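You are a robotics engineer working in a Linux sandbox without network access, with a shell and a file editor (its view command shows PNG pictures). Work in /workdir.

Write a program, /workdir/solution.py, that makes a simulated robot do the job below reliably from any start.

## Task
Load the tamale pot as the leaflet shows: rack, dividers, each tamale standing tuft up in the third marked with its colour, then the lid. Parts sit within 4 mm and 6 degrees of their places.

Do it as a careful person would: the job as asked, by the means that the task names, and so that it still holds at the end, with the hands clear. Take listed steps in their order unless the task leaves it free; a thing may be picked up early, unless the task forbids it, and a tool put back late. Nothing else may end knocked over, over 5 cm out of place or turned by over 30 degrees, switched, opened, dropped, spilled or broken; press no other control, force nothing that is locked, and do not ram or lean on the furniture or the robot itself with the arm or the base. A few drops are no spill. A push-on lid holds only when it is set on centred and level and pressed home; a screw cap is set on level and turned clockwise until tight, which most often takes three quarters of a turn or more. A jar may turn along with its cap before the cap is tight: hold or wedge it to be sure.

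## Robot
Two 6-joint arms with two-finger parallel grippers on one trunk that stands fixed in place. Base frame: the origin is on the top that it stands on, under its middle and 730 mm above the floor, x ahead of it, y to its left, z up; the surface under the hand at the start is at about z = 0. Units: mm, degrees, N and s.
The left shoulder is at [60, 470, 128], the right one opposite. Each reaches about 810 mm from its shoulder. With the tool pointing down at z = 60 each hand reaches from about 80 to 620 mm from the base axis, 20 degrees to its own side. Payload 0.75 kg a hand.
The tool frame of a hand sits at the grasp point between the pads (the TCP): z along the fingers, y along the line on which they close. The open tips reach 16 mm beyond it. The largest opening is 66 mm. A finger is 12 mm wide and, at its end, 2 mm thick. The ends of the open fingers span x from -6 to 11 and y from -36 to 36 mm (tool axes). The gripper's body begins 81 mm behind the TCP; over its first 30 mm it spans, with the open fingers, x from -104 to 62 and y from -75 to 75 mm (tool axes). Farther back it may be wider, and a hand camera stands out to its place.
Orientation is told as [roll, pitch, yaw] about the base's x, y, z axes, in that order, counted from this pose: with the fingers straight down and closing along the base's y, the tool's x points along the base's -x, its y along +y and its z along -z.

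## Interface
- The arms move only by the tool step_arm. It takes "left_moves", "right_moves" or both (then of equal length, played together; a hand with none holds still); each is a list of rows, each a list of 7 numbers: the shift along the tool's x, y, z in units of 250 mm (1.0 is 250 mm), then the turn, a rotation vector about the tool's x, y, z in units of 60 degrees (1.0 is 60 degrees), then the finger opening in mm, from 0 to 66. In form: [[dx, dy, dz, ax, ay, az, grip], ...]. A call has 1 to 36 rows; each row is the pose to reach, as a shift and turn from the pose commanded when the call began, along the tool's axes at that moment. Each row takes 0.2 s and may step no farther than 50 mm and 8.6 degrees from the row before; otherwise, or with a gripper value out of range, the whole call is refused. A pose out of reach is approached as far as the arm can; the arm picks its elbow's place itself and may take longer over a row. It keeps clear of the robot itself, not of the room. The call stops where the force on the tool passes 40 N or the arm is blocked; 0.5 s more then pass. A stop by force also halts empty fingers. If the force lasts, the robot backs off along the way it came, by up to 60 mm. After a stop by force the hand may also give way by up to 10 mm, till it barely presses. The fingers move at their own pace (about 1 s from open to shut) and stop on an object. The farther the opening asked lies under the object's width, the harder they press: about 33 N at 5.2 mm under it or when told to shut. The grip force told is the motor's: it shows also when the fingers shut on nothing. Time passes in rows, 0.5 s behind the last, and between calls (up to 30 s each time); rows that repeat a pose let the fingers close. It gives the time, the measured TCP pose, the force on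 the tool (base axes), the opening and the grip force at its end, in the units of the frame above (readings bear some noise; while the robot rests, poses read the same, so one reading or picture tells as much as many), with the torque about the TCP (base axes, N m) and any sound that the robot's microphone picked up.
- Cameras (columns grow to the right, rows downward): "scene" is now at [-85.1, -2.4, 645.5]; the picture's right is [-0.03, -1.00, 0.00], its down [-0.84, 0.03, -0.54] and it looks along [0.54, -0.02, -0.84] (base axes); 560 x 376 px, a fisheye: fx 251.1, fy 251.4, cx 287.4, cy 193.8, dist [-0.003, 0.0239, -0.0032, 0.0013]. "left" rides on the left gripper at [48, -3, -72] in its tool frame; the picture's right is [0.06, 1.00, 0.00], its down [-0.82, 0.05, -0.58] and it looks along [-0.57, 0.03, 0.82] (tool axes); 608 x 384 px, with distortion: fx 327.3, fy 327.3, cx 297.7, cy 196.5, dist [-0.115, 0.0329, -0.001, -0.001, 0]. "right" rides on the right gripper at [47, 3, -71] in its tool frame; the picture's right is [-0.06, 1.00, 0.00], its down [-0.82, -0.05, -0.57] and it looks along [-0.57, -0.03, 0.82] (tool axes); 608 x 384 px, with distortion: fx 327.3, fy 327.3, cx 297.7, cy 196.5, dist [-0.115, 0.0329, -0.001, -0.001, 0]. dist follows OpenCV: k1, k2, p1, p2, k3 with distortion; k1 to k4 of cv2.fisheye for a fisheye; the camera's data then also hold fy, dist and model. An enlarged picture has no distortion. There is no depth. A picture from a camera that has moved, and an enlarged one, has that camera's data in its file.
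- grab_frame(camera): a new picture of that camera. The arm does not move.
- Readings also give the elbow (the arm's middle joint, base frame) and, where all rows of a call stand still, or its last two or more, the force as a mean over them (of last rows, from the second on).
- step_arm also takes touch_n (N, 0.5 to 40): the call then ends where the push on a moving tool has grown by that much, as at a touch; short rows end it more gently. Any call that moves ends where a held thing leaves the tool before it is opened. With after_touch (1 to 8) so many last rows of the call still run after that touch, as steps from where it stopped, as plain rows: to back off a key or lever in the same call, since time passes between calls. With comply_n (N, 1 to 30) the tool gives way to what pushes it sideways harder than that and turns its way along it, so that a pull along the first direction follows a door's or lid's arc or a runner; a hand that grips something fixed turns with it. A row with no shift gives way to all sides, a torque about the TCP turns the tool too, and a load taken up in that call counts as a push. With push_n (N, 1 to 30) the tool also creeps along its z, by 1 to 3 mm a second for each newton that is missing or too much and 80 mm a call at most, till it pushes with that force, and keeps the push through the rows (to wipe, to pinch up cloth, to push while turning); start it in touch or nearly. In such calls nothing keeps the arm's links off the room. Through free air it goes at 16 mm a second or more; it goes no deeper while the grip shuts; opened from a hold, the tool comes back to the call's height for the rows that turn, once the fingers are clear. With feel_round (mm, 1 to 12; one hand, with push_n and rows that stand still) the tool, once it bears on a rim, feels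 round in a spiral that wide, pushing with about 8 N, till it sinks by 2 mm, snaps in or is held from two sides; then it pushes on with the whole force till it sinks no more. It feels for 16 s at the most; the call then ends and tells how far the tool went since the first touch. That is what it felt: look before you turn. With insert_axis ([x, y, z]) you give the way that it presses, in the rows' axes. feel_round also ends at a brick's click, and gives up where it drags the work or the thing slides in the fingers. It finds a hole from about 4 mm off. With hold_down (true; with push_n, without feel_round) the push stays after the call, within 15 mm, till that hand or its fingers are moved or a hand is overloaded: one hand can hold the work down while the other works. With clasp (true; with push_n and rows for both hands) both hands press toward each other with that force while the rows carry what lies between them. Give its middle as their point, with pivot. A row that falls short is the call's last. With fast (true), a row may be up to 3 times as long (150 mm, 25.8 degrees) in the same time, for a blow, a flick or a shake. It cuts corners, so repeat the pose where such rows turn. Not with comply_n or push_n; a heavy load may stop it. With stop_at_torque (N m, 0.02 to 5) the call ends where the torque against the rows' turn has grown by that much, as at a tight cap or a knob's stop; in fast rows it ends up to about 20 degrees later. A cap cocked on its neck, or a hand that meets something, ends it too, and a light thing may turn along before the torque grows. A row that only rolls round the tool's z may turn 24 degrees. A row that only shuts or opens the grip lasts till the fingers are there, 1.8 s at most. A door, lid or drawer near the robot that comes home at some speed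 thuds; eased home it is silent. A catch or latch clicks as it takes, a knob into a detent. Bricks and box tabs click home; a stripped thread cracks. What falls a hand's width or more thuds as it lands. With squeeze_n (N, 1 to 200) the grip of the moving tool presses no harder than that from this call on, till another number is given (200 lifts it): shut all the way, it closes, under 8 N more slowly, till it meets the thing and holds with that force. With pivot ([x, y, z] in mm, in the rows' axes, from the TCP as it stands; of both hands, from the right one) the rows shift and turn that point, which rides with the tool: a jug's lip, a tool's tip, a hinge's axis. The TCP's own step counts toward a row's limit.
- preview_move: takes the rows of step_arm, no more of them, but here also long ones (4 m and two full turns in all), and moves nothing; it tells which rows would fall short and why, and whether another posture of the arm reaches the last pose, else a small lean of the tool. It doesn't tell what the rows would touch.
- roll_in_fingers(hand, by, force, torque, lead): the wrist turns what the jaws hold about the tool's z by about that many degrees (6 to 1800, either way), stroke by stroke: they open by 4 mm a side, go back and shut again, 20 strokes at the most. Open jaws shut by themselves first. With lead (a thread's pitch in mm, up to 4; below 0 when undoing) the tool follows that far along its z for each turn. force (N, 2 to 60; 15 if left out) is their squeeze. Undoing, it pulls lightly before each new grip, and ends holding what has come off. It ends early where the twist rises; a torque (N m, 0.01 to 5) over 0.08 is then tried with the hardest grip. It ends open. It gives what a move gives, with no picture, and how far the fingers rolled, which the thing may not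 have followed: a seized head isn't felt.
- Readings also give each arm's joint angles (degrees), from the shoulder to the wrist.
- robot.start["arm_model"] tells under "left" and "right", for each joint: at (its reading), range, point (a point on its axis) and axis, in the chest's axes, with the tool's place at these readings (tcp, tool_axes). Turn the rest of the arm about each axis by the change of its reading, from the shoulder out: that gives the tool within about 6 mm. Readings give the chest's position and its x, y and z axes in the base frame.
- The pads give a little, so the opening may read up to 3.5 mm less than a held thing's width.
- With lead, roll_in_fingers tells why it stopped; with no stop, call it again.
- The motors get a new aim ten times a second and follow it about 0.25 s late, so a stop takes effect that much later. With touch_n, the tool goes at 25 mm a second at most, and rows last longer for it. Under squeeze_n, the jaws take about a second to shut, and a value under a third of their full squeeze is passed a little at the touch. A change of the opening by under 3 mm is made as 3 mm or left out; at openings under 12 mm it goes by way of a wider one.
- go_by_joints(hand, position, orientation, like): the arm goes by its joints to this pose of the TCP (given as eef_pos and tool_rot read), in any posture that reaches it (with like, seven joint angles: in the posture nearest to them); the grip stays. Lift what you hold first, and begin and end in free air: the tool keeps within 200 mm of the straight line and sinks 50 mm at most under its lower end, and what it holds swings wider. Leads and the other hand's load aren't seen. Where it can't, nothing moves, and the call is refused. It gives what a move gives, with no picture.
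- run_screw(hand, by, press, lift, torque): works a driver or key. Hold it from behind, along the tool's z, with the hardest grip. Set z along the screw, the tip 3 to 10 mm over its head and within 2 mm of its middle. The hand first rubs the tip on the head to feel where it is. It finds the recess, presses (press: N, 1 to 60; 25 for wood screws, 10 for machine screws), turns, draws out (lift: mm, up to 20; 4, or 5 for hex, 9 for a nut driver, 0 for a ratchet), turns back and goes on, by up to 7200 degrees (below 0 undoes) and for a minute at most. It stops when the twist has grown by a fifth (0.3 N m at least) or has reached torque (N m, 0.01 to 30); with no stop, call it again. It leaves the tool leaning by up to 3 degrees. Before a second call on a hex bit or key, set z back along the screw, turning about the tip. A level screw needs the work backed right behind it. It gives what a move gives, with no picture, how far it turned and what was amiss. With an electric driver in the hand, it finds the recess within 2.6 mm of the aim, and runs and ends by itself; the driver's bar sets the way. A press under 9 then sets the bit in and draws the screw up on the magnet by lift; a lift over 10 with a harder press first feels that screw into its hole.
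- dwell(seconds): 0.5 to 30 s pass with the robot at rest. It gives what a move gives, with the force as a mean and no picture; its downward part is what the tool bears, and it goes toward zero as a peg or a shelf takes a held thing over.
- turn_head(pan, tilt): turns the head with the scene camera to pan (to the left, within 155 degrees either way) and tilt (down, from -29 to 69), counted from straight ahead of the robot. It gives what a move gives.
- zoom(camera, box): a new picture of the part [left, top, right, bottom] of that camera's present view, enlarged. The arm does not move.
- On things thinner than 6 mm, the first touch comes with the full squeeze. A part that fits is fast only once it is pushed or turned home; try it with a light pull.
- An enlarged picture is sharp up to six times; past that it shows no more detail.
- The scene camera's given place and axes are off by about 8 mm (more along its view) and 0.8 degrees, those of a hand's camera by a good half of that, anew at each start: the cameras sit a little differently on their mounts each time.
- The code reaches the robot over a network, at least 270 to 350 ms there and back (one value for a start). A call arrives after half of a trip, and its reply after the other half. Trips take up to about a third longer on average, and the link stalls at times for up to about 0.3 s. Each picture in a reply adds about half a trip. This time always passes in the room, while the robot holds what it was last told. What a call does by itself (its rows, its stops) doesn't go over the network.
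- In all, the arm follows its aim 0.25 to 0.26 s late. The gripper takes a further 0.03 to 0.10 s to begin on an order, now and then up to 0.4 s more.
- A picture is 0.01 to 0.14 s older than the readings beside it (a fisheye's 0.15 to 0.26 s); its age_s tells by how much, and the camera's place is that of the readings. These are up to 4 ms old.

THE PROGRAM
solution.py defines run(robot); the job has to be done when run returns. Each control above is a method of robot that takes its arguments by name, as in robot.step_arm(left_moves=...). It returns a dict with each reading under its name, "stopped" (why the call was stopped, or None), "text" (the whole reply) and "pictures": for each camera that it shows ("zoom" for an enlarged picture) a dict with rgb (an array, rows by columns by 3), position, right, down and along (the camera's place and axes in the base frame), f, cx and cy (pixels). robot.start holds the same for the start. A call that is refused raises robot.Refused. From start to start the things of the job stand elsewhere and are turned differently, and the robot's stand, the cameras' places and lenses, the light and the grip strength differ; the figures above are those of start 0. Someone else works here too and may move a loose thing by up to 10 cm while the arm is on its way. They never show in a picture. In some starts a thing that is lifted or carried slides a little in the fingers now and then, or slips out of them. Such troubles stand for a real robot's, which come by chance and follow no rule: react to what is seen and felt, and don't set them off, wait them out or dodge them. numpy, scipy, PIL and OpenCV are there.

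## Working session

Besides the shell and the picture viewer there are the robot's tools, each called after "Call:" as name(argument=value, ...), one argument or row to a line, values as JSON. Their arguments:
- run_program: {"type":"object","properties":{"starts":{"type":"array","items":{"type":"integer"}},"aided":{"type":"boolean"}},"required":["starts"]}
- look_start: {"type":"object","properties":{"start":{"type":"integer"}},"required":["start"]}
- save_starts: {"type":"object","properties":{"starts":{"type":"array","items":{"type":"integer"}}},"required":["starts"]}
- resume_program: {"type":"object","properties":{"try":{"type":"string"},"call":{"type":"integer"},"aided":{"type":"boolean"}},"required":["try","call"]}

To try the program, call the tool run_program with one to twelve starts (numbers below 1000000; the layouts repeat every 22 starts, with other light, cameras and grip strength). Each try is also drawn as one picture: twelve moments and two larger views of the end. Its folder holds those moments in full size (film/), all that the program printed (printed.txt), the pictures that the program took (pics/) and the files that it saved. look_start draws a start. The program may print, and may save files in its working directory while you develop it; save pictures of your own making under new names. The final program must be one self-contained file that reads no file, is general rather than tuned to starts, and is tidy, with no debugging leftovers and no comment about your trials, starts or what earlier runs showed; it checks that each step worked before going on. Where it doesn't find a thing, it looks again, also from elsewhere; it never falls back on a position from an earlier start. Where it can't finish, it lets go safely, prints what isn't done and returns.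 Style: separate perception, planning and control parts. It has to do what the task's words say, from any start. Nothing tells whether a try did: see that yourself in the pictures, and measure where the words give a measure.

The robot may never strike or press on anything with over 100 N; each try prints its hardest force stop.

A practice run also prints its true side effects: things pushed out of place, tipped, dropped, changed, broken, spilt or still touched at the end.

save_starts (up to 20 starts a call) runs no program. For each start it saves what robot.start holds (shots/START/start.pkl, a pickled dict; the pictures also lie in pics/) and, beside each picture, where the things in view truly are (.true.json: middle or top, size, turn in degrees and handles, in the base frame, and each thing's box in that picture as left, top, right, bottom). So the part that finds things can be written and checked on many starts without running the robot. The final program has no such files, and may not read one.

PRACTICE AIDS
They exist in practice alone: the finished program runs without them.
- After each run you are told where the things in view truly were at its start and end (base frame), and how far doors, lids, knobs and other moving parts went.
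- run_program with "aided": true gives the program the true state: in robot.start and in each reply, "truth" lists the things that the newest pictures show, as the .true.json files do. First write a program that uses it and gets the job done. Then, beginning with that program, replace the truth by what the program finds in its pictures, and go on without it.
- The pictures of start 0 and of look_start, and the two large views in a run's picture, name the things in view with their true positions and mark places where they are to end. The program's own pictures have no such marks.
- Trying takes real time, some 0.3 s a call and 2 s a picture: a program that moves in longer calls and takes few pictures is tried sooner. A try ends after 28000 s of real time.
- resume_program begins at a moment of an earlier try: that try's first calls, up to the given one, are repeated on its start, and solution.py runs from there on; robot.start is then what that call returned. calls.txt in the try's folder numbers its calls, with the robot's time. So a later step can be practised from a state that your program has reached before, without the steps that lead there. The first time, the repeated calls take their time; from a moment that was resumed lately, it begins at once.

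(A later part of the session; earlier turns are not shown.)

```bash
cd /workdir; python3 dev/judge.py 030; for s in 156 157; do echo == $s; ls runs/030_start$s; grep -n "" runs/030_start$s/debug.txt | sed -n 1,90p | cut -c1-260; done
```

```text
30_start154 pot [332.0, -1.0] -90.0 [2.2 1.7 0.6 1.  2.2 1.6 2.3 1.7 1.6 1.4 2.3 1.2] lid [0. 0. 0.]
30_start155 pot [332.0, -2.0] -90.0 [1.  0.6 1.5 1.5 1.  2.1 2.3 2.7 2.4 2.1 2.4 1.6] lid [0. 0. 0.]
30_start158 pot [332.0, -2.0] -90.0 [1.  2.4 1.4 2.3 0.1 1.1 2.7 0.9 1.  1.7 2.1 1. ] lid [0. 0. 0.]
30_start159 pot [331.0, -3.0] -90.0 [1.4 1.5 0.6 3.1 1.5 1.2 1.9 1.7 2.4 2.2 0.5 2.4] lid [0. 0. 0.]
30_start160 pot [332.0, -3.0] -90.0 [1.  1.5 1.5 1.  2.  1.2 1.4 1.8 2.3 0.5 1.3 0.2] lid [2. 0. 0.]
30_start161 pot [332.0, -2.0] -90.0 [1.4 1.4 0.9 1.  1.  1.1 0.5 2.7 1.  0.5 1.3 1.3] lid [0. 0. 0.]
30_start162 pot [332.0, -2.0] -90.0 [1.  2.4 1.4 2.2 1.4 3.  0.5 0.9 0.2 1.7 2.3 1.3] lid [1. 1. 0.]
30_start163 pot [333.0, -2.0] -90.0 [2.2 1.7 2.6 1.  1.4 1.2 2.2 1.7 0.2 1.5 1.5 1.6] lid [2. 0. 0.]
30_start164 pot [333.0, -2.0] -90.0 [1.4 1.7 0.6 0.1 2.2 1.4 1.  1.7 1.2 1.4 0.8 1. ] lid [1. 0. 0.]
30_start165 pot [332.0, -2.0] -90.0 [2.2 1.7 1.4 2.  1.  1.1 2.4 0.9 0.2 0.8 0.5 1.2] lid [1. 0. 0.]
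[1.4 2.4 2.7 3.1]
== 156
calls.txt
debug.txt
film
film.png
log.pkl
pics
printed.txt
solution.py
1:#2 3s     travel left [300. 560. 340.] miss [0.9 0.7 0.7] w 65.9
2:#4 6s     travel right [ 300. -560.  340.] miss [-0.9  0.8 -0.7] w 65.9
3:#9 15s     travel left [295.  47. 282.] miss [-1.3 -1.2 -0.8] w 65.9
4:#12 20s     travel left [326.  20. 248.] miss [ 1.6  0.7 -0.1] w 65.9
5:#15 27s     travel left [312.  10. 244.] miss [ 1.   1.3 -0.3] w 65.9
6:#18 32s     travel left [315.  97. 254.] miss [ 0.3 -0.  -0.4] w 65.9
7:#21 36s     travel left [248.  58. 254.] miss [-2.  -0.7 -0.9] w 65.9
8:#24 40s     travel left [322.  10. 225.] miss [ 0.9  1.  -0.5] w 65.9
9:#27 46s     travel left [315.  53. 270.] miss [-0.8  1.6 -1.1] w 65.9
10:#30 54s     travel left [279.  37. 268.] miss [1.1 0.2 0.2] w 65.9
11:#33 60s     travel left [300. 560. 340.] miss [0.4 0.5 0.9] w 65.9
12:#35 65s     travel right [295. -72. 281.] miss [-1.3  1.3  1.2] w 65.9
13:#38 70s     travel right [323. -41. 245.] miss [-0.1 -1.1  0.7] w 65.9
14:#41 77s     travel right [305. -32. 247.] miss [ 0.2  0.5 -1.9] w 65.9
15:#44 83s     travel right [ 309. -129.  255.] miss [0.3 0.8 0. ] w 65.9
16:#47 87s     travel right [240. -88. 254.] miss [-0.7 -0.2 -0.7] w 65.9
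17:#50 91s     travel right [314. -41. 225.] miss [ 0.3 -1.4 -1.3] w 65.9
18:#53 97s     travel right [320. -86. 275.] miss [-0.4 -0.2 -0.7] w 65.9
19:#56 105s     travel right [274. -58. 275.] miss [1.  0.9 2.9] w 65.9
20:#59 111s     travel right [ 300. -560.  340.] miss [-1.3  1.1 -0.2] w 65.9
21:#72 111s   fit0 confirm rack 89 0.87 x1 d [-1.8 -1.5  3.1  0.  -0.1  0.1] true [249. 213.  63.] err [-0.5 -0.   0.1] tilt 0.1/0 dyaw -0.0
22:#73 111s   fit1 confirm lid 81 0.89 x1 d [ 8.3  3.8  1.2  0.2 -0.4 -0. ] true [420. 290.  31.] err [-2.2 -1.   0.7] tilt 0.5/0
23:#74 111s   fit2 confirm divider 50 0.96 x1 d [ 3.3 -3.6  0.  -2.   0.2 -0.1] true [ 447. -310.   58.] err [-1.2 -0.5  0. ] tilt 2.0/2 dyaw -0.1
24:#75 111s   fit3 confirm divider 49 0.98 x1 d [ 5.  -3.6  0.  -2.   0.2 -0.1] true [ 447. -240.   58.] err [-1.3 -0.5  0. ] tilt 2.0/2 dyaw -0.2
25:#76 111s   fit4 confirm divider 49 0.96 x1 d [10.6 -3.6  0.1 -1.9  0.2 -0. ] true [ 447. -170.   58.] err [-1.6 -0.4  0.1] tilt 1.9/2 dyaw -0.1
26:#76 111s SURVEY rack [249 213  63]; lid [418 289  32]; divider [ 446 -310   58]; divider [ 446 -240   58]; divider [ 445 -170   58]; green tamale [ 264 -270   59]; green tamale [ 309 -394   50]; red tamale [ 364 -178   59]; red tamale [ 167 -236   59]; red 
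27:#76 111s TAKE rack left  cost 3.2 lean 20 [247. 214.   9.] -> [331.  -1.  11.]
28:#78 137s     travel left [234. 236. 179.] miss [-1.9  1.5 -0.7] w 56.0
29:#79 137s   pot v35 158 0.99 [-0.2 -0.2 -0. ]
30:#80 137s   fit5 take rack 46 0.74 x1 d [-0.8  0.4 -0.1  0.2  0.1  0.3] true [249. 213.  63.] err [ 0.3  0.5 -0.1] tilt 0.4/0 dyaw 0.3
31:#81 140s     straight z 139 miss [-0.7 -0.5  0.6] [-0.1  0.1  0.3] w 56.0 F [0.5 0.4 2.9]
32:#82 140s   fit6 take rack 44 0.71 x1 d [-0.1 -0.  -0.  -0.2 -0.1 -0.1] true [249. 213.  63.] err [ 0.3  0.6 -0.1] tilt 0.2/0 dyaw 0.2
33:#83 143s     straight z 113 miss [-0.  -0.4 -0.8] [-0.  -0.1  0.2] w 56.0 F [0.5 0.5 2.7]
34:#84 144s   grip 0 {'squeeze_n': 30} width 31.4 force 32.9
35:#85 146s     straight z 146 miss [ 0.4 -0.3 -1.2] [-0.  -0.  -0.2] w 31.4 F [-0.3 -1.  -5.3]
36:#88 152s     travel left [330.   0. 268.] miss [-1.5  0.2 -2.4] w 31.4
37:#90 152s   fit7 measure_load2 rack 130 0.87 x1 d [ 1.4 -0.8  1.1  0.  -0.2 -0.1] true [329.  -3. 218.] err [0.  0.4 0.8] tilt 0.1/0 dyaw 0.0
38:#91 155s     straight z 238 miss [ 0.5  0.8 -4.3] [ 0.4  0.5 -0.1] w 31.4 F [  5.2 -10.6   1.9]
39:#92 156s     straight z 238 miss [-0.3  0.5 -0.6] [ 0.  -0.1 -0.1] w 31.4 F [ 2.  -3.1 -2.8]
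40:#93 156s   slid? False v40 42 0.72 true [332.  -2. 189.] err [-0.4  0.4  1. ] tilt 0.1/0 dyaw -0.1
41:#94 158s     straight z 220 miss [-0.3  0.3 -1.9] [0.2 0.2 0. ] w 31.4 F [  5.8 -11.1   1.8]
42:#95 158s   slid? False v41 42 0.72 true [332.  -2. 169.] err [-0.6  0.3  1.6] tilt 0.3/0 dyaw -0.0
43:#96 160s     straight z 206 miss [-0.2  0.4 -1.3] [0.2 0.2 0.3] w 31.4 F [  5.7 -10.5   1.4]
44:#97 160s   slid? False v42 42 0.72 true [332.  -2. 156.] err [-0.6  0.4  1.2] tilt 0.3/0 dyaw 0.3
45:#98 162s     straight z 189 miss [ 0.8 -0.8 -0.7] [-0.  -0.2 -0. ] w 31.4 F [ 4.2 -8.4  0.7]
46:#99 163s     straight z 189 miss [ 0.7 -0.8 -0.7] [-0.  -0.2 -0.1] w 31.4 F [ 3.1 -4.9 -1.8]
47:#100 163s   slid? False v43 42 0.72 true [333.  -3. 140.] err [-0.3 -0.   0.8] tilt 0.3/0 dyaw -0.1
48:#101 167s     straight z 111 miss [ 0.6 -0.8  4.7] [-0.4 -0.   0.3] w 31.4 F [ 0.   0.1 10.8]
49:#102 168s   grip 40 {} width 40.3 force 0.1
50:#103 170s     straight z 139 miss [-0.2  0.2  3.5] [-0.2 -0.2 -0.1] w 40.3 F [ 0.5 -1.1 -3.2]
51:#104 172s     straight z 182 miss [-0.4  0.9  3.4] [-0.3 -0.1  0.3] w 56.2 F [ 1.4 -1.6 -4.2]
52:#105 172s   fit8 check rack 44 0.73 x1 d [0.7 0.9 1.6 0.1 0.1 0.6] true [332.  -3.  67.] err [ 0.2 -0.3  0.1] tilt 0.1/0 dyaw 0.5
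53:#105 172s TAKE divider right  cost 4.7 lean 40 [ 445. -311.    9.] -> [378.  -1.  38.]
54:#107 178s     travel left [300. 560. 340.] miss [ 1.7 -1.3 -1.7] w 56.2
55:#109 182s     travel right [ 407. -306.  155.] miss [0.7 1.1 1.2] w 26.0
56:#110 182s   pot v45 158 0.99 [-0.1 -0.3  0. ]
57:#111 182s   fit9 take divider 19 0.95 x1 d [ 0.4  0.5  0.9  0.9  0.  -0. ] true [ 447. -310.   58.] err [-0.7  0.1  0.9] tilt 1.1/2 dyaw -0.2
58:#112 186s     straight z 124 miss [-0.4 -0.4  0.1] [ 0.   0.1 -0.1] w 26.0 F [-4.  -2.1  1.1]
59:#113 186s   fit10 take divider 20 0.95 x1 d [ 0.2 -0.2  0.4 -0.2  0.  -0.1] true [ 447. -310.   58.] err [-0.6 -0.1  1.4] tilt 1.3/2 dyaw -0.3
60:#114 188s     straight z 103 miss [-0.4  1.6  0.4] [ 0.1 -0.  -0.1] w 26.0 F [-4.1 -2.3  1.3]
61:#115 190s   grip 0 {'squeeze_n': 30} width 0.8 force 32.7
62:#116 192s     straight z 138 miss [-1.3 -0.6 -1.8] [0.1 0.1 0.2] w 0.8 F [ 0.7  0.1 -4. ]
63:#120 199s     travel right [359.  46. 258.] miss [ 0.4 -0.7 -3. ] w 0.8
64:#122 199s   fit11 measure_load2 divider 58 0.94 x1 d [ 4.  -2.6 -1.6 -1.  -1.  -0.4] true [360.  40. 213.] err [-0.2 -0.2 -2.6] tilt 1.2/0 dyaw -0.3
65:#124 204s     travel right [383.  -1. 260.] miss [-0.3  2.  -1.2] w 0.8
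66:#125 205s     straight z 255 miss [ 0.3 -0.1 -1.1] [0.2 0.2 0. ] w 0.8 F [ 5.2 14.   4.8]
67:#126 205s   slid? False v50 2 0.50 true [376.  -1. 212.] err [ 0.1 -1.3 -2.6] tilt 0.2/2 dyaw 0.1
68:#127 207s     straight z 235 miss [ 0.5  0.6 -1.3] [0.1 0.2 0.2] w 0.8 F [ 4.9 12.5  2.7]
69:#128 207s   slid? False v51 4 1.00 true [377.  -1. 192.] err [-0.7 -0.7 -2.8] tilt 0.2/2 dyaw 0.2
70:#129 209s     straight z 221 miss [-0.1  0.4  1. ] [ 0.3 -0.1 -0. ] w 0.8 F [ 3.5 11.   3.3]
71:#130 209s   slid? False v52 3 0.75 true [379.  -1. 180.] err [-0.1 -0.6 -2.5] tilt 0.3/2 dyaw 0.0
72:#131 211s     straight z 205 miss [0.2 0.9 7.6] [ 0.7 -0.3  0.2] w 0.8 F [3.3 9.9 4.4]
73:#132 213s     straight z 205 miss [-0.2  1.7  7.2] [ 0.8 -0.9  0.4] w 0.9 F [-0.2  3.6 13.2]
74:#133 214s     straight z 205 miss [-0.   0.9  7.3] [ 0.5 -0.8  0.3] w 0.8 F [-3.3 -4.7  7.9]
75:#134 215s     straight z 205 miss [0.1 0.7 7.3] [ 0.6 -0.8  0.1] w 0.8 F [-1.5 -2.6 11.7]
76:#135 216s     straight z 205 miss [0.1 0.6 7.3] [ 0.6 -0.8  0. ] w 0.8 F [-0.9 -2.2 12.6]
77:#136 216s   slid? False v53 4 1.00 true [380.   0. 170.] err [-0.3 -1.2 -2.3] tilt 1.0/2 dyaw 0.1
78:#137 220s     straight z 129 miss [10.6 -1.1 38.4] [ 2.9 -3.3 -0.4] w 1.1 F [-2.8 -2.3 29.8]
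79:#137 220s RETRY
80:#138 223s     straight z 260 miss [ -1.2  -0.5 -10.8] [-0.7  1.  -0.3] w 0.8 F [ -4.  -10.4  -4.9]
81:#139 223s   pot v54 151 0.95 [-1.7 -0.8  0.2]
82:#143 230s     travel right [354.  43. 260.] miss [-0.4  0.5 -2.4] w 0.8
83:#145 230s   fit12 measure_load2 divider 38 0.60 x17 d [-2.4 -0.4 -5.9  1.  -0.6  0.4] true [348.  26. 251.] err [  4.2   9.8 -44.2] tilt 1.0/37 dyaw -0.6
84:#148 238s     travel right [384.   0. 266.] miss [-1.8  0.1 -2.6] w 0.8
85:#149 239s     straight z 261 miss [-0.2 -0.7 -2.9] [-0.1  0.2 -0. ] w 0.8 F [ 4.8 14.2  3.9]
86:#150 240s     straight z 261 miss [ 0.3 -0.4 -3.2] [-0.5  0.2  0. ] w 0.8 F [ -2.8 -11.7  -4.9]
87:#151 242s     straight z 261 miss [ 0.1 -0.2 -0. ] [ 0.1  0.  -0.2] w 0.8 F [ 1.9  5.  -1.6]
88:#152 242s   slid? False v57 6 1.00 true [364.  -2. 254.] err [ 10.4  -0.8 -43.5] tilt 0.1/37 dyaw 0.0
89:#153 244s     straight z 241 miss [0.7 0.9 1.1] [ 0.  0. -0.] w 0.8 F [ 5.2 10.5  3.3]
90:#154 244s   slid? False v58 5 0.83 true [365.   0. 235.] err [ 10.   -1.8 -43.3] tilt 0.1/37 dyaw 0.2
== 157
calls.txt
debug.txt
film
film.png
log.pkl
pics
printed.txt
solution.py
1:#2 3s     travel left [300. 560. 340.] miss [ 0.3 -1.4 -0.9] w 65.9
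2:#4 6s     travel right [ 300. -560.  340.] miss [-0.   0.2  0.9] w 65.9
3:#9 14s     travel left [295.  46. 280.] miss [-0.7 -1.3 -0.8] w 65.9
4:#12 19s     travel left [326.  22. 249.] miss [ 0.1  0.8 -0.7] w 65.9
5:#15 26s     travel left [298.  11. 250.] miss [ 0.1 -0.2 -0.5] w 65.9
6:#18 31s     travel left [309. 111. 253.] miss [ 1.2 -0.5  0. ] w 65.9
7:#21 35s     travel left [238.  70. 253.] miss [-1.6 -0.4 -1.1] w 65.9
8:#24 39s     travel left [314.  23. 225.] miss [-0.8  2.6 -0.8] w 65.9
9:#27 44s     travel left [322.  61. 277.] miss [-0.5  0.1 -2.4] w 65.9
10:#30 53s     travel left [266.  35. 275.] miss [-0.2 -0.9 -0.6] w 65.9
11:#33 59s     travel left [300. 560. 340.] miss [-1.4 -0.  -0.6] w 65.9
12:#35 64s     travel right [293. -70. 281.] miss [-0.2 -0.1 -1.2] w 65.9
13:#38 68s     travel right [325. -42. 249.] miss [-0.3  0.5 -0.9] w 65.9
14:#41 75s     travel right [306. -23. 250.] miss [ 0.1 -0.2 -0.3] w 65.9
15:#44 80s     travel right [ 300. -122.  257.] miss [ 0.7 -0.5 -0.9] w 65.9
16:#47 85s     travel right [231. -80. 254.] miss [-1.2  0.4 -0.9] w 65.9
17:#50 88s     travel right [306. -34. 225.] miss [ 1.5 -1.6 -0.9] w 65.9
18:#53 94s     travel right [313. -91. 270.] miss [-0.   0.5 -1.1] w 65.9
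19:#56 102s     travel right [279. -52. 280.] miss [ 0.6 -0.  -0.6] w 65.9
20:#59 108s     travel right [ 300. -560.  340.] miss [-0.5  0.8  0.7] w 65.9
21:#72 108s   fit0 confirm rack 95 0.93 x1 d [-2.2  0.1 -0.3 -0.1 -5.5 -0.9] true [198. 280.  61.] err [ 0.5 -0.1 -1.3] tilt 5.5/5 dyaw 0.4
22:#73 108s   fit1 confirm lid 90 0.91 x1 d [ 6.8  3.4  0.4  0.3 -0.5 -0. ] true [498. 351.  31.] err [-2.  -1.4 -0.2] tilt 0.5/0
23:#74 108s   fit2 confirm divider 49 0.98 x1 d [ 6.8 -4.   0.  -2.   0.2 -0.2] true [ 447. -240.   58.] err [-0.9  0.1  0. ] tilt 2.0/2 dyaw -0.2
24:#75 108s   fit3 confirm divider 47 0.94 x1 d [ 5.6 -4.1  0.  -2.   0.2 -0.2] true [ 447. -310.   58.] err [-1.  0.  0.] tilt 2.0/2 dyaw -0.1
25:#76 108s   fit4 confirm divider 47 0.92 x1 d [ 8.5 -4.1  0.1 -2.   0.2 -0.1] true [ 447. -170.   58.] err [-1.2  0.   0. ] tilt 2.0/2 dyaw -0.0
26:#76 108s SURVEY rack [198 280  60]; lid [496 350  31]; divider [ 446 -240   58]; divider [ 446 -310   58]; divider [ 446 -170   58]; red tamale [ 359 -252   59]; red tamale [ 249 -376   59]; pink tamale [ 260 -263   59]; pink tamale [ 176 -256   59]; green 
27:#76 108s TAKE rack left  cost 3.7 lean 20 [208. 277.   6.] -> [335.  -7.  12.]
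28:#78 132s     travel left [174. 288. 174.] miss [ 0.7 -0.6  0.6] w 55.9
29:#79 132s   pot v35 160 1.00 [ 0.  0. -0.]
30:#80 132s   fit5 take rack 36 0.69 x1 d [-0.1 -0.1  0.7  0.2 -0.3  0.1] true [198. 280.  61.] err [ 0.3 -0.1 -0.6] tilt 5.5/5 dyaw 0.6
31:#81 135s     straight z 136 miss [0.4 0.6 1.5] [-0.1 -0.2  0. ] w 55.9 F [-0.7 -0.7  3.6]
32:#82 135s   fit6 take rack 34 0.63 x1 d [-0.   0.2  0.1 -0.1  0.1  0. ] true [198. 280.  61.] err [ 0.5 -0.1 -0.4] tilt 5.5/5 dyaw 0.6
33:#83 137s     straight z 110 miss [ 1.6  0.9 -0.3] [ 0.1 -0.2 -0.2] w 55.9 F [-0.7 -0.7  2.9]
34:#84 139s     straight z 110 miss [-1.1  1.1 -0.8] [ 0.2  0.3 -0. ] w 55.9 F [ 0.1  1.  -1.8]
35:#85 140s     straight z 110 miss [-0.5 -0.5 -0.6] [-0.2  0.3  0.2] w 55.9 F [-2.9  3.5 -0.9]
36:#86 141s   grip 0 {'squeeze_n': 30} width 31.1 force 32.6
37:#87 143s     straight z 145 miss [-1.4 -0.1 -1.6] [ 0.2  0.4 -0.3] w 31.1 F [ 0.5  0.2 -5.8]
38:#89 148s     travel left [335.  -6. 270.] miss [ 0.3  0.  -2. ] w 31.1
39:#91 148s   fit7 measure_load2 rack 118 0.83 x1 d [ 0.3  0.1  0.5 -0.3 -0.2  0. ] true [332.  -2. 218.] err [0.1 0.  0.5] tilt 0.6/1 dyaw 0.1
40:#92 151s     straight z 240 miss [-0.6 -0.5 -2.2] [ 0.4  0.1 -0.1] w 31.1 F [  7.5 -12.    3.3]
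41:#93 151s   slid? False v40 29 0.60 true [331.  -2. 188.] err [ 0.3 -0.1  0.3] tilt 0.4/1 dyaw -0.1
42:#94 153s     straight z 222 miss [-0.3 -0.7 -1.8] [0.4 0.1 0.1] w 31.1 F [  5.9 -11.4   2.2]
43:#95 153s   slid? False v41 29 0.60 true [332.  -2. 170.] err [-0.4 -0.4  0.7] tilt 0.4/1 dyaw 0.0
44:#96 155s     straight z 208 miss [ 0.4  0.5 -1.8] [ 0.1  0.2 -0.1] w 31.1 F [  6.4 -11.1   3. ]
45:#97 155s   slid? False v42 27 0.59 true [332.  -2. 156.] err [0.2 0.6 0.6] tilt 0.2/0 dyaw -0.1
46:#98 157s     straight z 191 miss [ 0.9  0.5 -0.7] [0.  0.1 0.1] w 31.1 F [  5.8 -10.6   1. ]
47:#99 157s   slid? False v43 29 0.60 true [333.  -2. 140.] err [-0.2  0.6  0.8] tilt 0.1/0 dyaw 0.1
48:#100 160s     straight z 113 miss [ 1.3 -1.1  4.1] [-0.4 -0.3  0.1] w 31.1 F [0.7 0.3 8. ]
49:#101 162s   grip 40 {} width 40.0 force 0.0
50:#102 164s     straight z 141 miss [1.5 0.9 3.4] [-0.2 -0.4  0.1] w 40.0 F [ 2.1 -4.2 -2.4]
51:#103 165s     straight z 184 miss [1.  0.4 0.3] [-0.3 -0.2  0.1] w 56.2 F [ 0.5  0.  -3.4]
52:#104 165s   fit8 check rack 32 0.64 x1 d [ 1.1  1.9  1.4 -0.  -0.   0. ] true [333.  -4.  67.] err [ 0.1  0.1 -0.1] tilt 0.0/0 dyaw 0.0
53:#104 165s TAKE divider right  cost 4.4 lean 35 [ 448. -318.    9.] -> [382.  -8.  38.]
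54:#106 172s     travel left [300. 560. 340.] miss [ 0.4  0.7 -0.3] w 56.2
55:#108 176s     travel right [ 415. -312.  159.] miss [0.2 3.1 0.4] w 25.9
56:#109 176s   pot v45 160 1.00 [ 0.1 -0.3 -0. ]
57:#110 176s   fit9 take divider 18 0.90 x1 d [-0.1 -1.8 -0.2 -0.8 -0.   0.3] true [ 447. -310.   58.] err [-1.2 -1.8 -0.1] tilt 2.8/2 dyaw 0.2
58:#111 178s     straight z 125 miss [-0.3  0.2 -0.9] [ 0.1 -0.1 -0.1] w 25.9 F [-0.3  0.1  3.4]
59:#112 178s   fit10 take divider 19 0.95 x1 d [-0.6  0.6 -1.2  0.8 -0.  -0.2] true [ 447. -310.   58.] err [-1.8 -1.3 -1.3] tilt 1.9/2 dyaw 0.0
60:#113 181s     straight z 100 miss [2.2 0.6 3.3] [ 0.4 -0.5  0.1] w 25.9 F [-2.9 -1.1  1.5]
61:#114 182s     straight z 100 miss [-0.1 -1.3 -0.8] [ 0.   0.1 -0.1] w 25.9 F [0.5 0.2 1.6]
62:#115 183s   grip 0 {'squeeze_n': 30} width 0.7 force 33.2
63:#116 185s     straight z 134 miss [-0.2 -0.1 -1.7] [ 0.1  0.2 -0.3] w 0.7 F [ 1.   0.1 -3.8]
64:#120 192s     travel right [363.  38. 257.] miss [ 0.9 -0.7  3. ] w 0.7
65:#122 192s   fit11 measure_load2 divider 36 0.57 x17 d [  7.6  -2.8  -9.8   0.3 -12.5   0.1] true [362.  47. 194.] err [ 1.1 -3.6 14.2] tilt 13.1/13 dyaw -0.0
66:#122 192s !! Setback: the divider has slid too far in the fingers
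67:#127 203s     travel right [ 457. -313.  143.] miss [-0.3  0.2 -0. ] w 0.7
68:#128 203s   fit12 measure_load1 divider 9 1.00 x17 d [  6.6   1.6 -15.5  -0.5   0.4  -0.3] true [ 446. -308.   78.] err [ 5.2 -2.1 -1.9] tilt 2.6/2 dyaw -0.2
69:#129 205s     straight z 145 miss [-0.2  1.7 -0.3] [ 0.3  0.3 -0.4] w 0.7 F [ 6.8  2.2 -1. ]
70:#130 207s     straight z 137 miss [1.6 1.  2.4] [ 0.4 -0.3 -0.1] w 0.7 F [-0.4  0.8  6.4]
71:#131 208s     straight z 130 miss [2.1 5.5 9.2] [ 0.8 -1.2  0.6] w 0.7 F [-0.9  2.  15.1]
72:#132 209s   grip 10 {} width 9.2 force 0.0
73:#133 211s     straight z 155 miss [ 0.7  1.3 -0.6] [-0.  -0.2  0. ] w 9.2 F [ 1.1 -0.5 -3.6]
74:#134 213s     straight z 193 miss [-1.3  1.2  0.5] [0.1 0.  0.2] w 26.3 F [ 0.7  0.9 -3.3]
75:#136 217s     travel right [ 300. -560.  340.] miss [-0.1 -0.1  1.5] w 26.3
76:#138 217s   pot v52 160 1.00 [ 0.3 -0.2 -0. ]
77:#140 224s     travel right [325. -32. 225.] miss [-0.2  1.7 -0.2] w 65.9
78:#143 229s     travel right [303. -46. 225.] miss [-0.2  0.7 -0.8] w 65.9
79:#146 234s     travel right [324. -12. 225.] miss [-0.8  0.3 -0.4] w 65.9
80:#147 234s   fit13 examine rack 212 0.87 x1 d [ 0.6 -1.3  1.7  0.1 -0.   0. ] true [333.  -4.  67.] err [-0.1  0.5  0.2] tilt 0.1/0 dyaw 0.0
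81:#147 234s INSPECTED x............. []
82:#149 241s     travel right [ 300. -560.  340.] miss [-1.   0.   1.6] w 65.9
83:#162 241s   fit14 confirm lid 90 0.91 x1 d [ 6.9  3.4  0.4  0.3 -0.5 -0. ] true [498. 351.  31.] err [-2.  -1.4 -0.2] tilt 0.5/0
84:#163 241s   fit15 confirm divider 46 0.94 x1 d [ 8.5 -4.1  0.1 -2.   0.2 -0.1] true [ 447. -170.   58.] err [-1.2  0.   0. ] tilt 2.0/2 dyaw -0.1
85:#164 241s   fit16 confirm divider 51 0.98 x1 d [ 4.5 -3.1  0.1 -4.1  0.1 -0.1] true [ 447. -239.   58.] err [-1.2  0.   0.1] tilt 4.1/4 dyaw -0.1
86:#166 259s     travel left [283. 120. 225.] miss [ 0.1 -1.1 -0.6] w 65.9
87:#169 265s     travel left [360. 143. 225.] miss [ 0.3  0.6 -2. ] w 65.9
88:#172 271s     travel left [300. 560. 340.] miss [-0.5 -0.6  0.1] w 65.9
89:#174 276s     travel right [ 379. -111.  225.] miss [-2.6  0.8  0.2] w 65.9
90:#177 281s     travel right [ 439. -159.  225.] miss [0.4 0.6 0.3] w 65.9
```

```bash
cd /workdir; cat dev/harness.py | head -120; cat dev/drop.py
```

```text
# ---- development harness (not part of the final program) ----
import pickle, time, traceback, os, sys, builtins
LOG = dict(views=[], fits=[], moves=[], worlds=[])
np.set_printoptions(suppress=True, linewidth=220, precision=1)
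_out = None; RIGS = []
def dbg(*a):
    print(*a, file=_out, flush=True)
class Spy:
    def __init__(self, robot):
        self._r = robot; self.start = robot.start; self.Refused = robot.Refused; self.truth = []; self.n = 0; self.clock = 0; self.last = robot.start
    def __getattr__(self, name):
        f = getattr(self._r, name)
        def call(**kw):
            self.n += 1
            try: r = f(**kw)
            except self.Refused as e:
                dbg('   [call %d %s refused: %s]' % (self.n, name, str(e)[:200])); raise
            if 'clock' in r: self.clock = r['clock']; self.last = r
            if r.get('pictures'):
                self.truth = r.get('truth') or []
                for k, p in r['pictures'].items():
                    q = dict(p); ok, q['rgb'] = cv2.imencode('.jpg', p['rgb'][..., ::-1], [cv2.IMWRITE_JPEG_QUALITY, 95, cv2.IMWRITE_JPEG_SAMPLING_FACTOR, cv2.IMWRITE_JPEG_SAMPLING_FACTOR_444])
                    LOG['views'].append(dict(n=self.n, camera=kw.get('camera'), kind=k, pic=q, truth=r.get('truth'), width={h: self.last[h + '_grip_width'] for h in ('left', 'right')}))
            if r.get('stopped'): dbg('   [call %d stopped: %s]' % (self.n, r['stopped']))
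            for line in r['text'].split('\n'):
                if any(w in line for w in ('sound', 'heard', 'microphone', 'short')): dbg('   [call %d: %s]' % (self.n, line[:200]))
            return r
        return call
POT_TRUE = upright([332, -2, 9], 0)
MID = dict(rack=54, divider=49, tamale=50, lid=21.5)
def vs_truth(rig, spy, part, pose):
    Q = POT_TRUE @ inv(rig.calibration.pot) @ pose; c = apply(Q, [0, 0, MID[part.kind]])
    T = [t for t in spy.truth if t['name'].endswith(part.kind) and (part.colour or '') in t['name']]
    if not T: return 'at %s no truth' % c
    t = min(T, key=lambda t: norm(c - t['centre']))
    yaw = '' if part.kind in ('tamale', 'lid') else ' dyaw %.1f' % wrap(yaw_of(Q) - t['yaw'] - (90 if part.kind == 'rack' else 0), 120 if part.kind == 'rack' else 180)
    return 'true %s err %s tilt %.1f/%s%s' % (np.array(t['centre']), c - t['centre'], tilt_of(Q), t['tilt'], yaw)
def wrap_method(cls, name, after=None, before=None):
    f = getattr(cls, name)
    def g(self, *a, **k):
        if before: before(self, *a, **k)
        r = f(self, *a, **k)
        if after: after(self, r, *a, **k)
        return r
    setattr(cls, name, g)
def plain(x):
    if isinstance(x, (list, tuple)): return type(x)(plain(y) for y in x)
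    if isinstance(x, dict): return {k: plain(v) for k, v in x.items()}
    if isinstance(x, Seat): return dict(kind=x.kind, colour=x.colour, pose=x.pose, part=plain(x.part), visits=x.visits)
    if hasattr(x, '__dict__'): return dict(_cls=type(x).__name__, **{k: plain(v) for k, v in x.__dict__.items()})
    return x
_run = run
def run(robot):
    global _out, fit_part, fit_pose, fit_pot
    _out = open('debug.txt', 'w'); spy = Spy(robot); LOG['start'] = {k: v for k, v in robot.start.items() if k != 'pictures'}
    J = RIGS; LAST = []
    def at(): return '#%d %.0fs' % (spy.n, spy.clock)
    wrap_method(Rig, '__init__', lambda self, r, *a: J.append(self))
    def placed(self, view, *a):
        if not hasattr(view, 'index'): view.index = len(LOG['views']) - 1
        LOG['views'][view.index]['pose'] = view.pose
    wrap_method(Eyes, 'placed', placed)
    def hand(self, view, arm, *a): LOG['views'][view.index]['hidden'] = cv2.imencode('.png', view.hidden)[1]; LOG['views'][view.index]['tool'] = arm.pose
    wrap_method(Eyes, 'without', hand)
    old, old_pose, old_pot = fit_part, fit_pose, fit_pot
    def fit_pose(*a):
        LAST.append(old_pose(*a)); return LAST[-1]
    def fit_pot(views, guess, *a):
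        f = old_pot(views, guess, *a)
        if sys._getframe(1).f_code.co_name != 'sight_pot': dbg(at(), '  pot v%d %d %.2f' % (views[0].index, f.support, f.share), to_step(inv(J[0].calibration.pot) @ f.pose)[[0, 1, 5]])
        return f
    def fit_part(views, part, guesses, spread, rough, screens):
        LAST.clear(); used = []
        def gs():
            for g in guesses: used.append(g); yield g
        pose = old(views, part, gs(), spread, rough, screens); m = shift(0, 0, MID[part.kind])
        if not used: dbg(at(), '  no guesses for', part.name); return pose
        guess = used[0]
        f = next((f for f in LAST if f.pose is pose), None) or max(LAST, key=lambda f: f.support * f.share)
        caller = sys._getframe(1).f_code.co_name
        if caller == 'measure_load': caller += str(len(views))
        LOG['fits'].append(dict(n=spy.n, views=[v.index for v in views], kind=part.kind, colour=part.colour, guess=guess, spread=spread, rough=rough, pose=f.pose, ok=pose is not None, share=f.share, support=f.support,
                                pot=J[0].calibration.pot, caller=caller, screens=[(s.pose.astype(np.float32), s.low, s.high, s.halves, s.outer, s.inner) for s in screens]))
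        dbg(at(), '  fit%d' % (len(LOG['fits']) - 1), caller, part.name, '%s%d %.2f x%d' % ('' if pose is not None else 'NONE ', f.support, f.share, len(used)), 'd', to_step(inv(guess @ m) @ f.pose @ m), vs_truth(J[0], spy, part, f.pose))
        return pose
    def surveyed(self, r, *a, **k):
        LOG['cal'] = plain(self.calibration); LOG['worlds'].append((spy.n, plain(self.world))); F = POT_TRUE @ inv(self.calibration.pot)
        dbg(at(), 'SURVEY', '; '.join('%s %s%s' % (p.name, np.round(apply(F @ p.pose, p.middle)).astype(int), ' lies' if tilt_of(p.pose) > 20 else '') for p in self.world.loose), 'MISSING', {s.name for s in self.world.seats if self.world.missing(s.name)} or '-')
    wrap_method(Scout, 'survey', surveyed)
    wrap_method(Scout, 'inspect', lambda self, r: dbg(at(), 'INSPECTED', ''.join('x' if s.part else '.' for s in self.world.seats), [p.name for p in self.world.loose if self.world.in_pot(p.pose)]))
    wrap_method(Handler, 'transfer', None, lambda self, plan: dbg(at(), 'TAKE', plan.part.name, plan.hand, 'PULL' if plan.shape is BY_THE_TUFT else '', 'cost %.1f lean %.0f' % (plan.cost, 180 - tilt_of(plan.grasp)), np.round(place_of(plan.source)), '->', np.round(place_of(plan.target))))
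    wrap_method(Handler, 'has_slid', lambda self, r, arm: dbg(at(), '  slid?', r, 'v%d %d %.2f' % (len(LOG['views']) - 1, LAST[-1].support, LAST[-1].share), vs_truth(J[0], spy, arm.part, arm.held_pose)))
    wrap_method(Handler, 'lower', lambda self, r, *a: r or dbg(at(), 'RETRY'))
    wrap_method(Arm, 'grip', lambda self, r, *a, **k: dbg(at(), '  grip', '%.0f' % a[0], k, 'width', self.width, 'force', spy.last[self.name + '_grasp_force']))
    wrap_method(Arm, 'straight', lambda self, r, goal, *a, **k: dbg(at(), '    straight z %.0f' % goal[2, 3], 'miss', place_of(self.pose - goal), to_step(self.pose @ inv(goal))[3:], 'w', self.width, 'F', self.force))
    wrap_method(Arm, 'follow', lambda self, r, path, speed, free=True: LOG['moves'].append(dict(n=spy.n, hand=self.name, path=(path - self.chain.offsets)[[0, max(len(path) - 2, 0), -1]], aim=self.read_chain.joints(self.aim), read=self.read, bias=self.bias.copy(), free=free, load=self.part and self.part.kind, force=self.force)))
    wrap_method(Rig, 'travel', lambda self, r, arm, goal, *a, **k: dbg(at(), '    travel', arm.name, np.round(place_of(goal)), 'miss', place_of(arm.pose - goal), 'w', arm.width))
    real = builtins.print
    def echo(*a, **k):
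        if 'file' not in k: real(at(), '!!', *a, file=_out, flush=True)
        real(*a, **k)
    globals()['print'] = echo
    try:
        (work if 'work' in globals() else _run)(spy)
    except Exception:
        dbg(traceback.format_exc()); real(traceback.format_exc()[-600:])
    finally:
        dbg(at(), 'end')
        with open('log.pkl', 'wb') as f: pickle.dump(LOG, f)

# ---- forced drop of a divider (development only) ----
STOP_AFTER_DROP = True
def work(spy):
    seed = int(abs(spy.start['right_eef_pos'][0]) * 10 + abs(spy.start['left_eef_pos'][0]) * 1000) 
    rng = np.random.default_rng(seed); which = int(rng.choice([0, 1, 2, 2])); row = int(rng.choice([2, 3, 4, 4, 5]))
    job = Job(spy); state = dict(done=False, armed=False)
    old_put, old_send = Handler.put_in, Arm.send
    def put_in(self, arm, plan):
        state['armed'] = plan.part.kind == 'divider' and not state['done'] and sum(s.kind == 'divider' and bool(s.part) for s in self.world.seats) == which
        return old_put(self, arm, plan)
    def send(arm, aims, **options):
        if state['armed'] and len(aims) >= row + 1:
            state['armed'], state['done'] = False, True; dbg('DROP', which, 'row', row, 'of', len(aims))
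            rows = [[*s, 0 if i < row - 1 else 14] for i, s in enumerate((to_step(inv(arm.aim) @ aims[:row + 2]) / np.repeat([250, 60], 3)).tolist())]
            arm.note(spy.step_arm(**{arm.name + '_moves': rows})); arm.lose_aim()
            part, arm.part = arm.part, None
            arm.grip(0); arm.part = part
            raise Slip('forced slip')
        return old_send(arm, aims, **options)
    Handler.put_in, Arm.send = put_in, send
    if STOP_AFTER_DROP:
        job.begin()
        try: job.load()
        except Trouble as t: dbg('trouble', t)
        job.handler.let_go(); job.rig.park()
        LOG['drop_views'] = []; point = job.world.losses[0]; LOG['loss'] = point
        job.world.loose = [p for p in job.world.loose]
        for v in [job.rig.eyes.zoom(point, 380)]: LOG['drop_views'].append(v.index)
        arm = job.rig.arms['right']
        for swing, spin in ((-10, 0), (15, 50), (-25, -50)):
            v = job.rig.look(arm, point, abs(bearing(point - arm.chain.shoulder)) + swing, 25, spin, 260)
            if v: LOG['drop_views'].append(v.index)
        job.rig.park()
        for m in TILES[[4, 5, 8, 9]]: LOG['drop_views'].append(job.rig.eyes.zoom(m, 380).index)
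        LOG['worlds'].append((spy.n, plain(job.world)))
        T = {tuple(t['centre']): t for i in LOG['drop_views'] for t in LOG['views'][i]['truth'] if t['name'] == 'divider'}
        for t in T.values(): dbg('TRUTH', t)
        return
    old_next = globals()['next_transfer']
    class Enough(BaseException): pass
    def nt(world, chains):
        if all(s.part for s in world.seats[:4]): raise Enough()
        return old_next(world, chains)
    globals()['next_transfer'] = nt
    try: job.run()
    except Enough: print('DIVIDERS IN'); job.rig.park()
```

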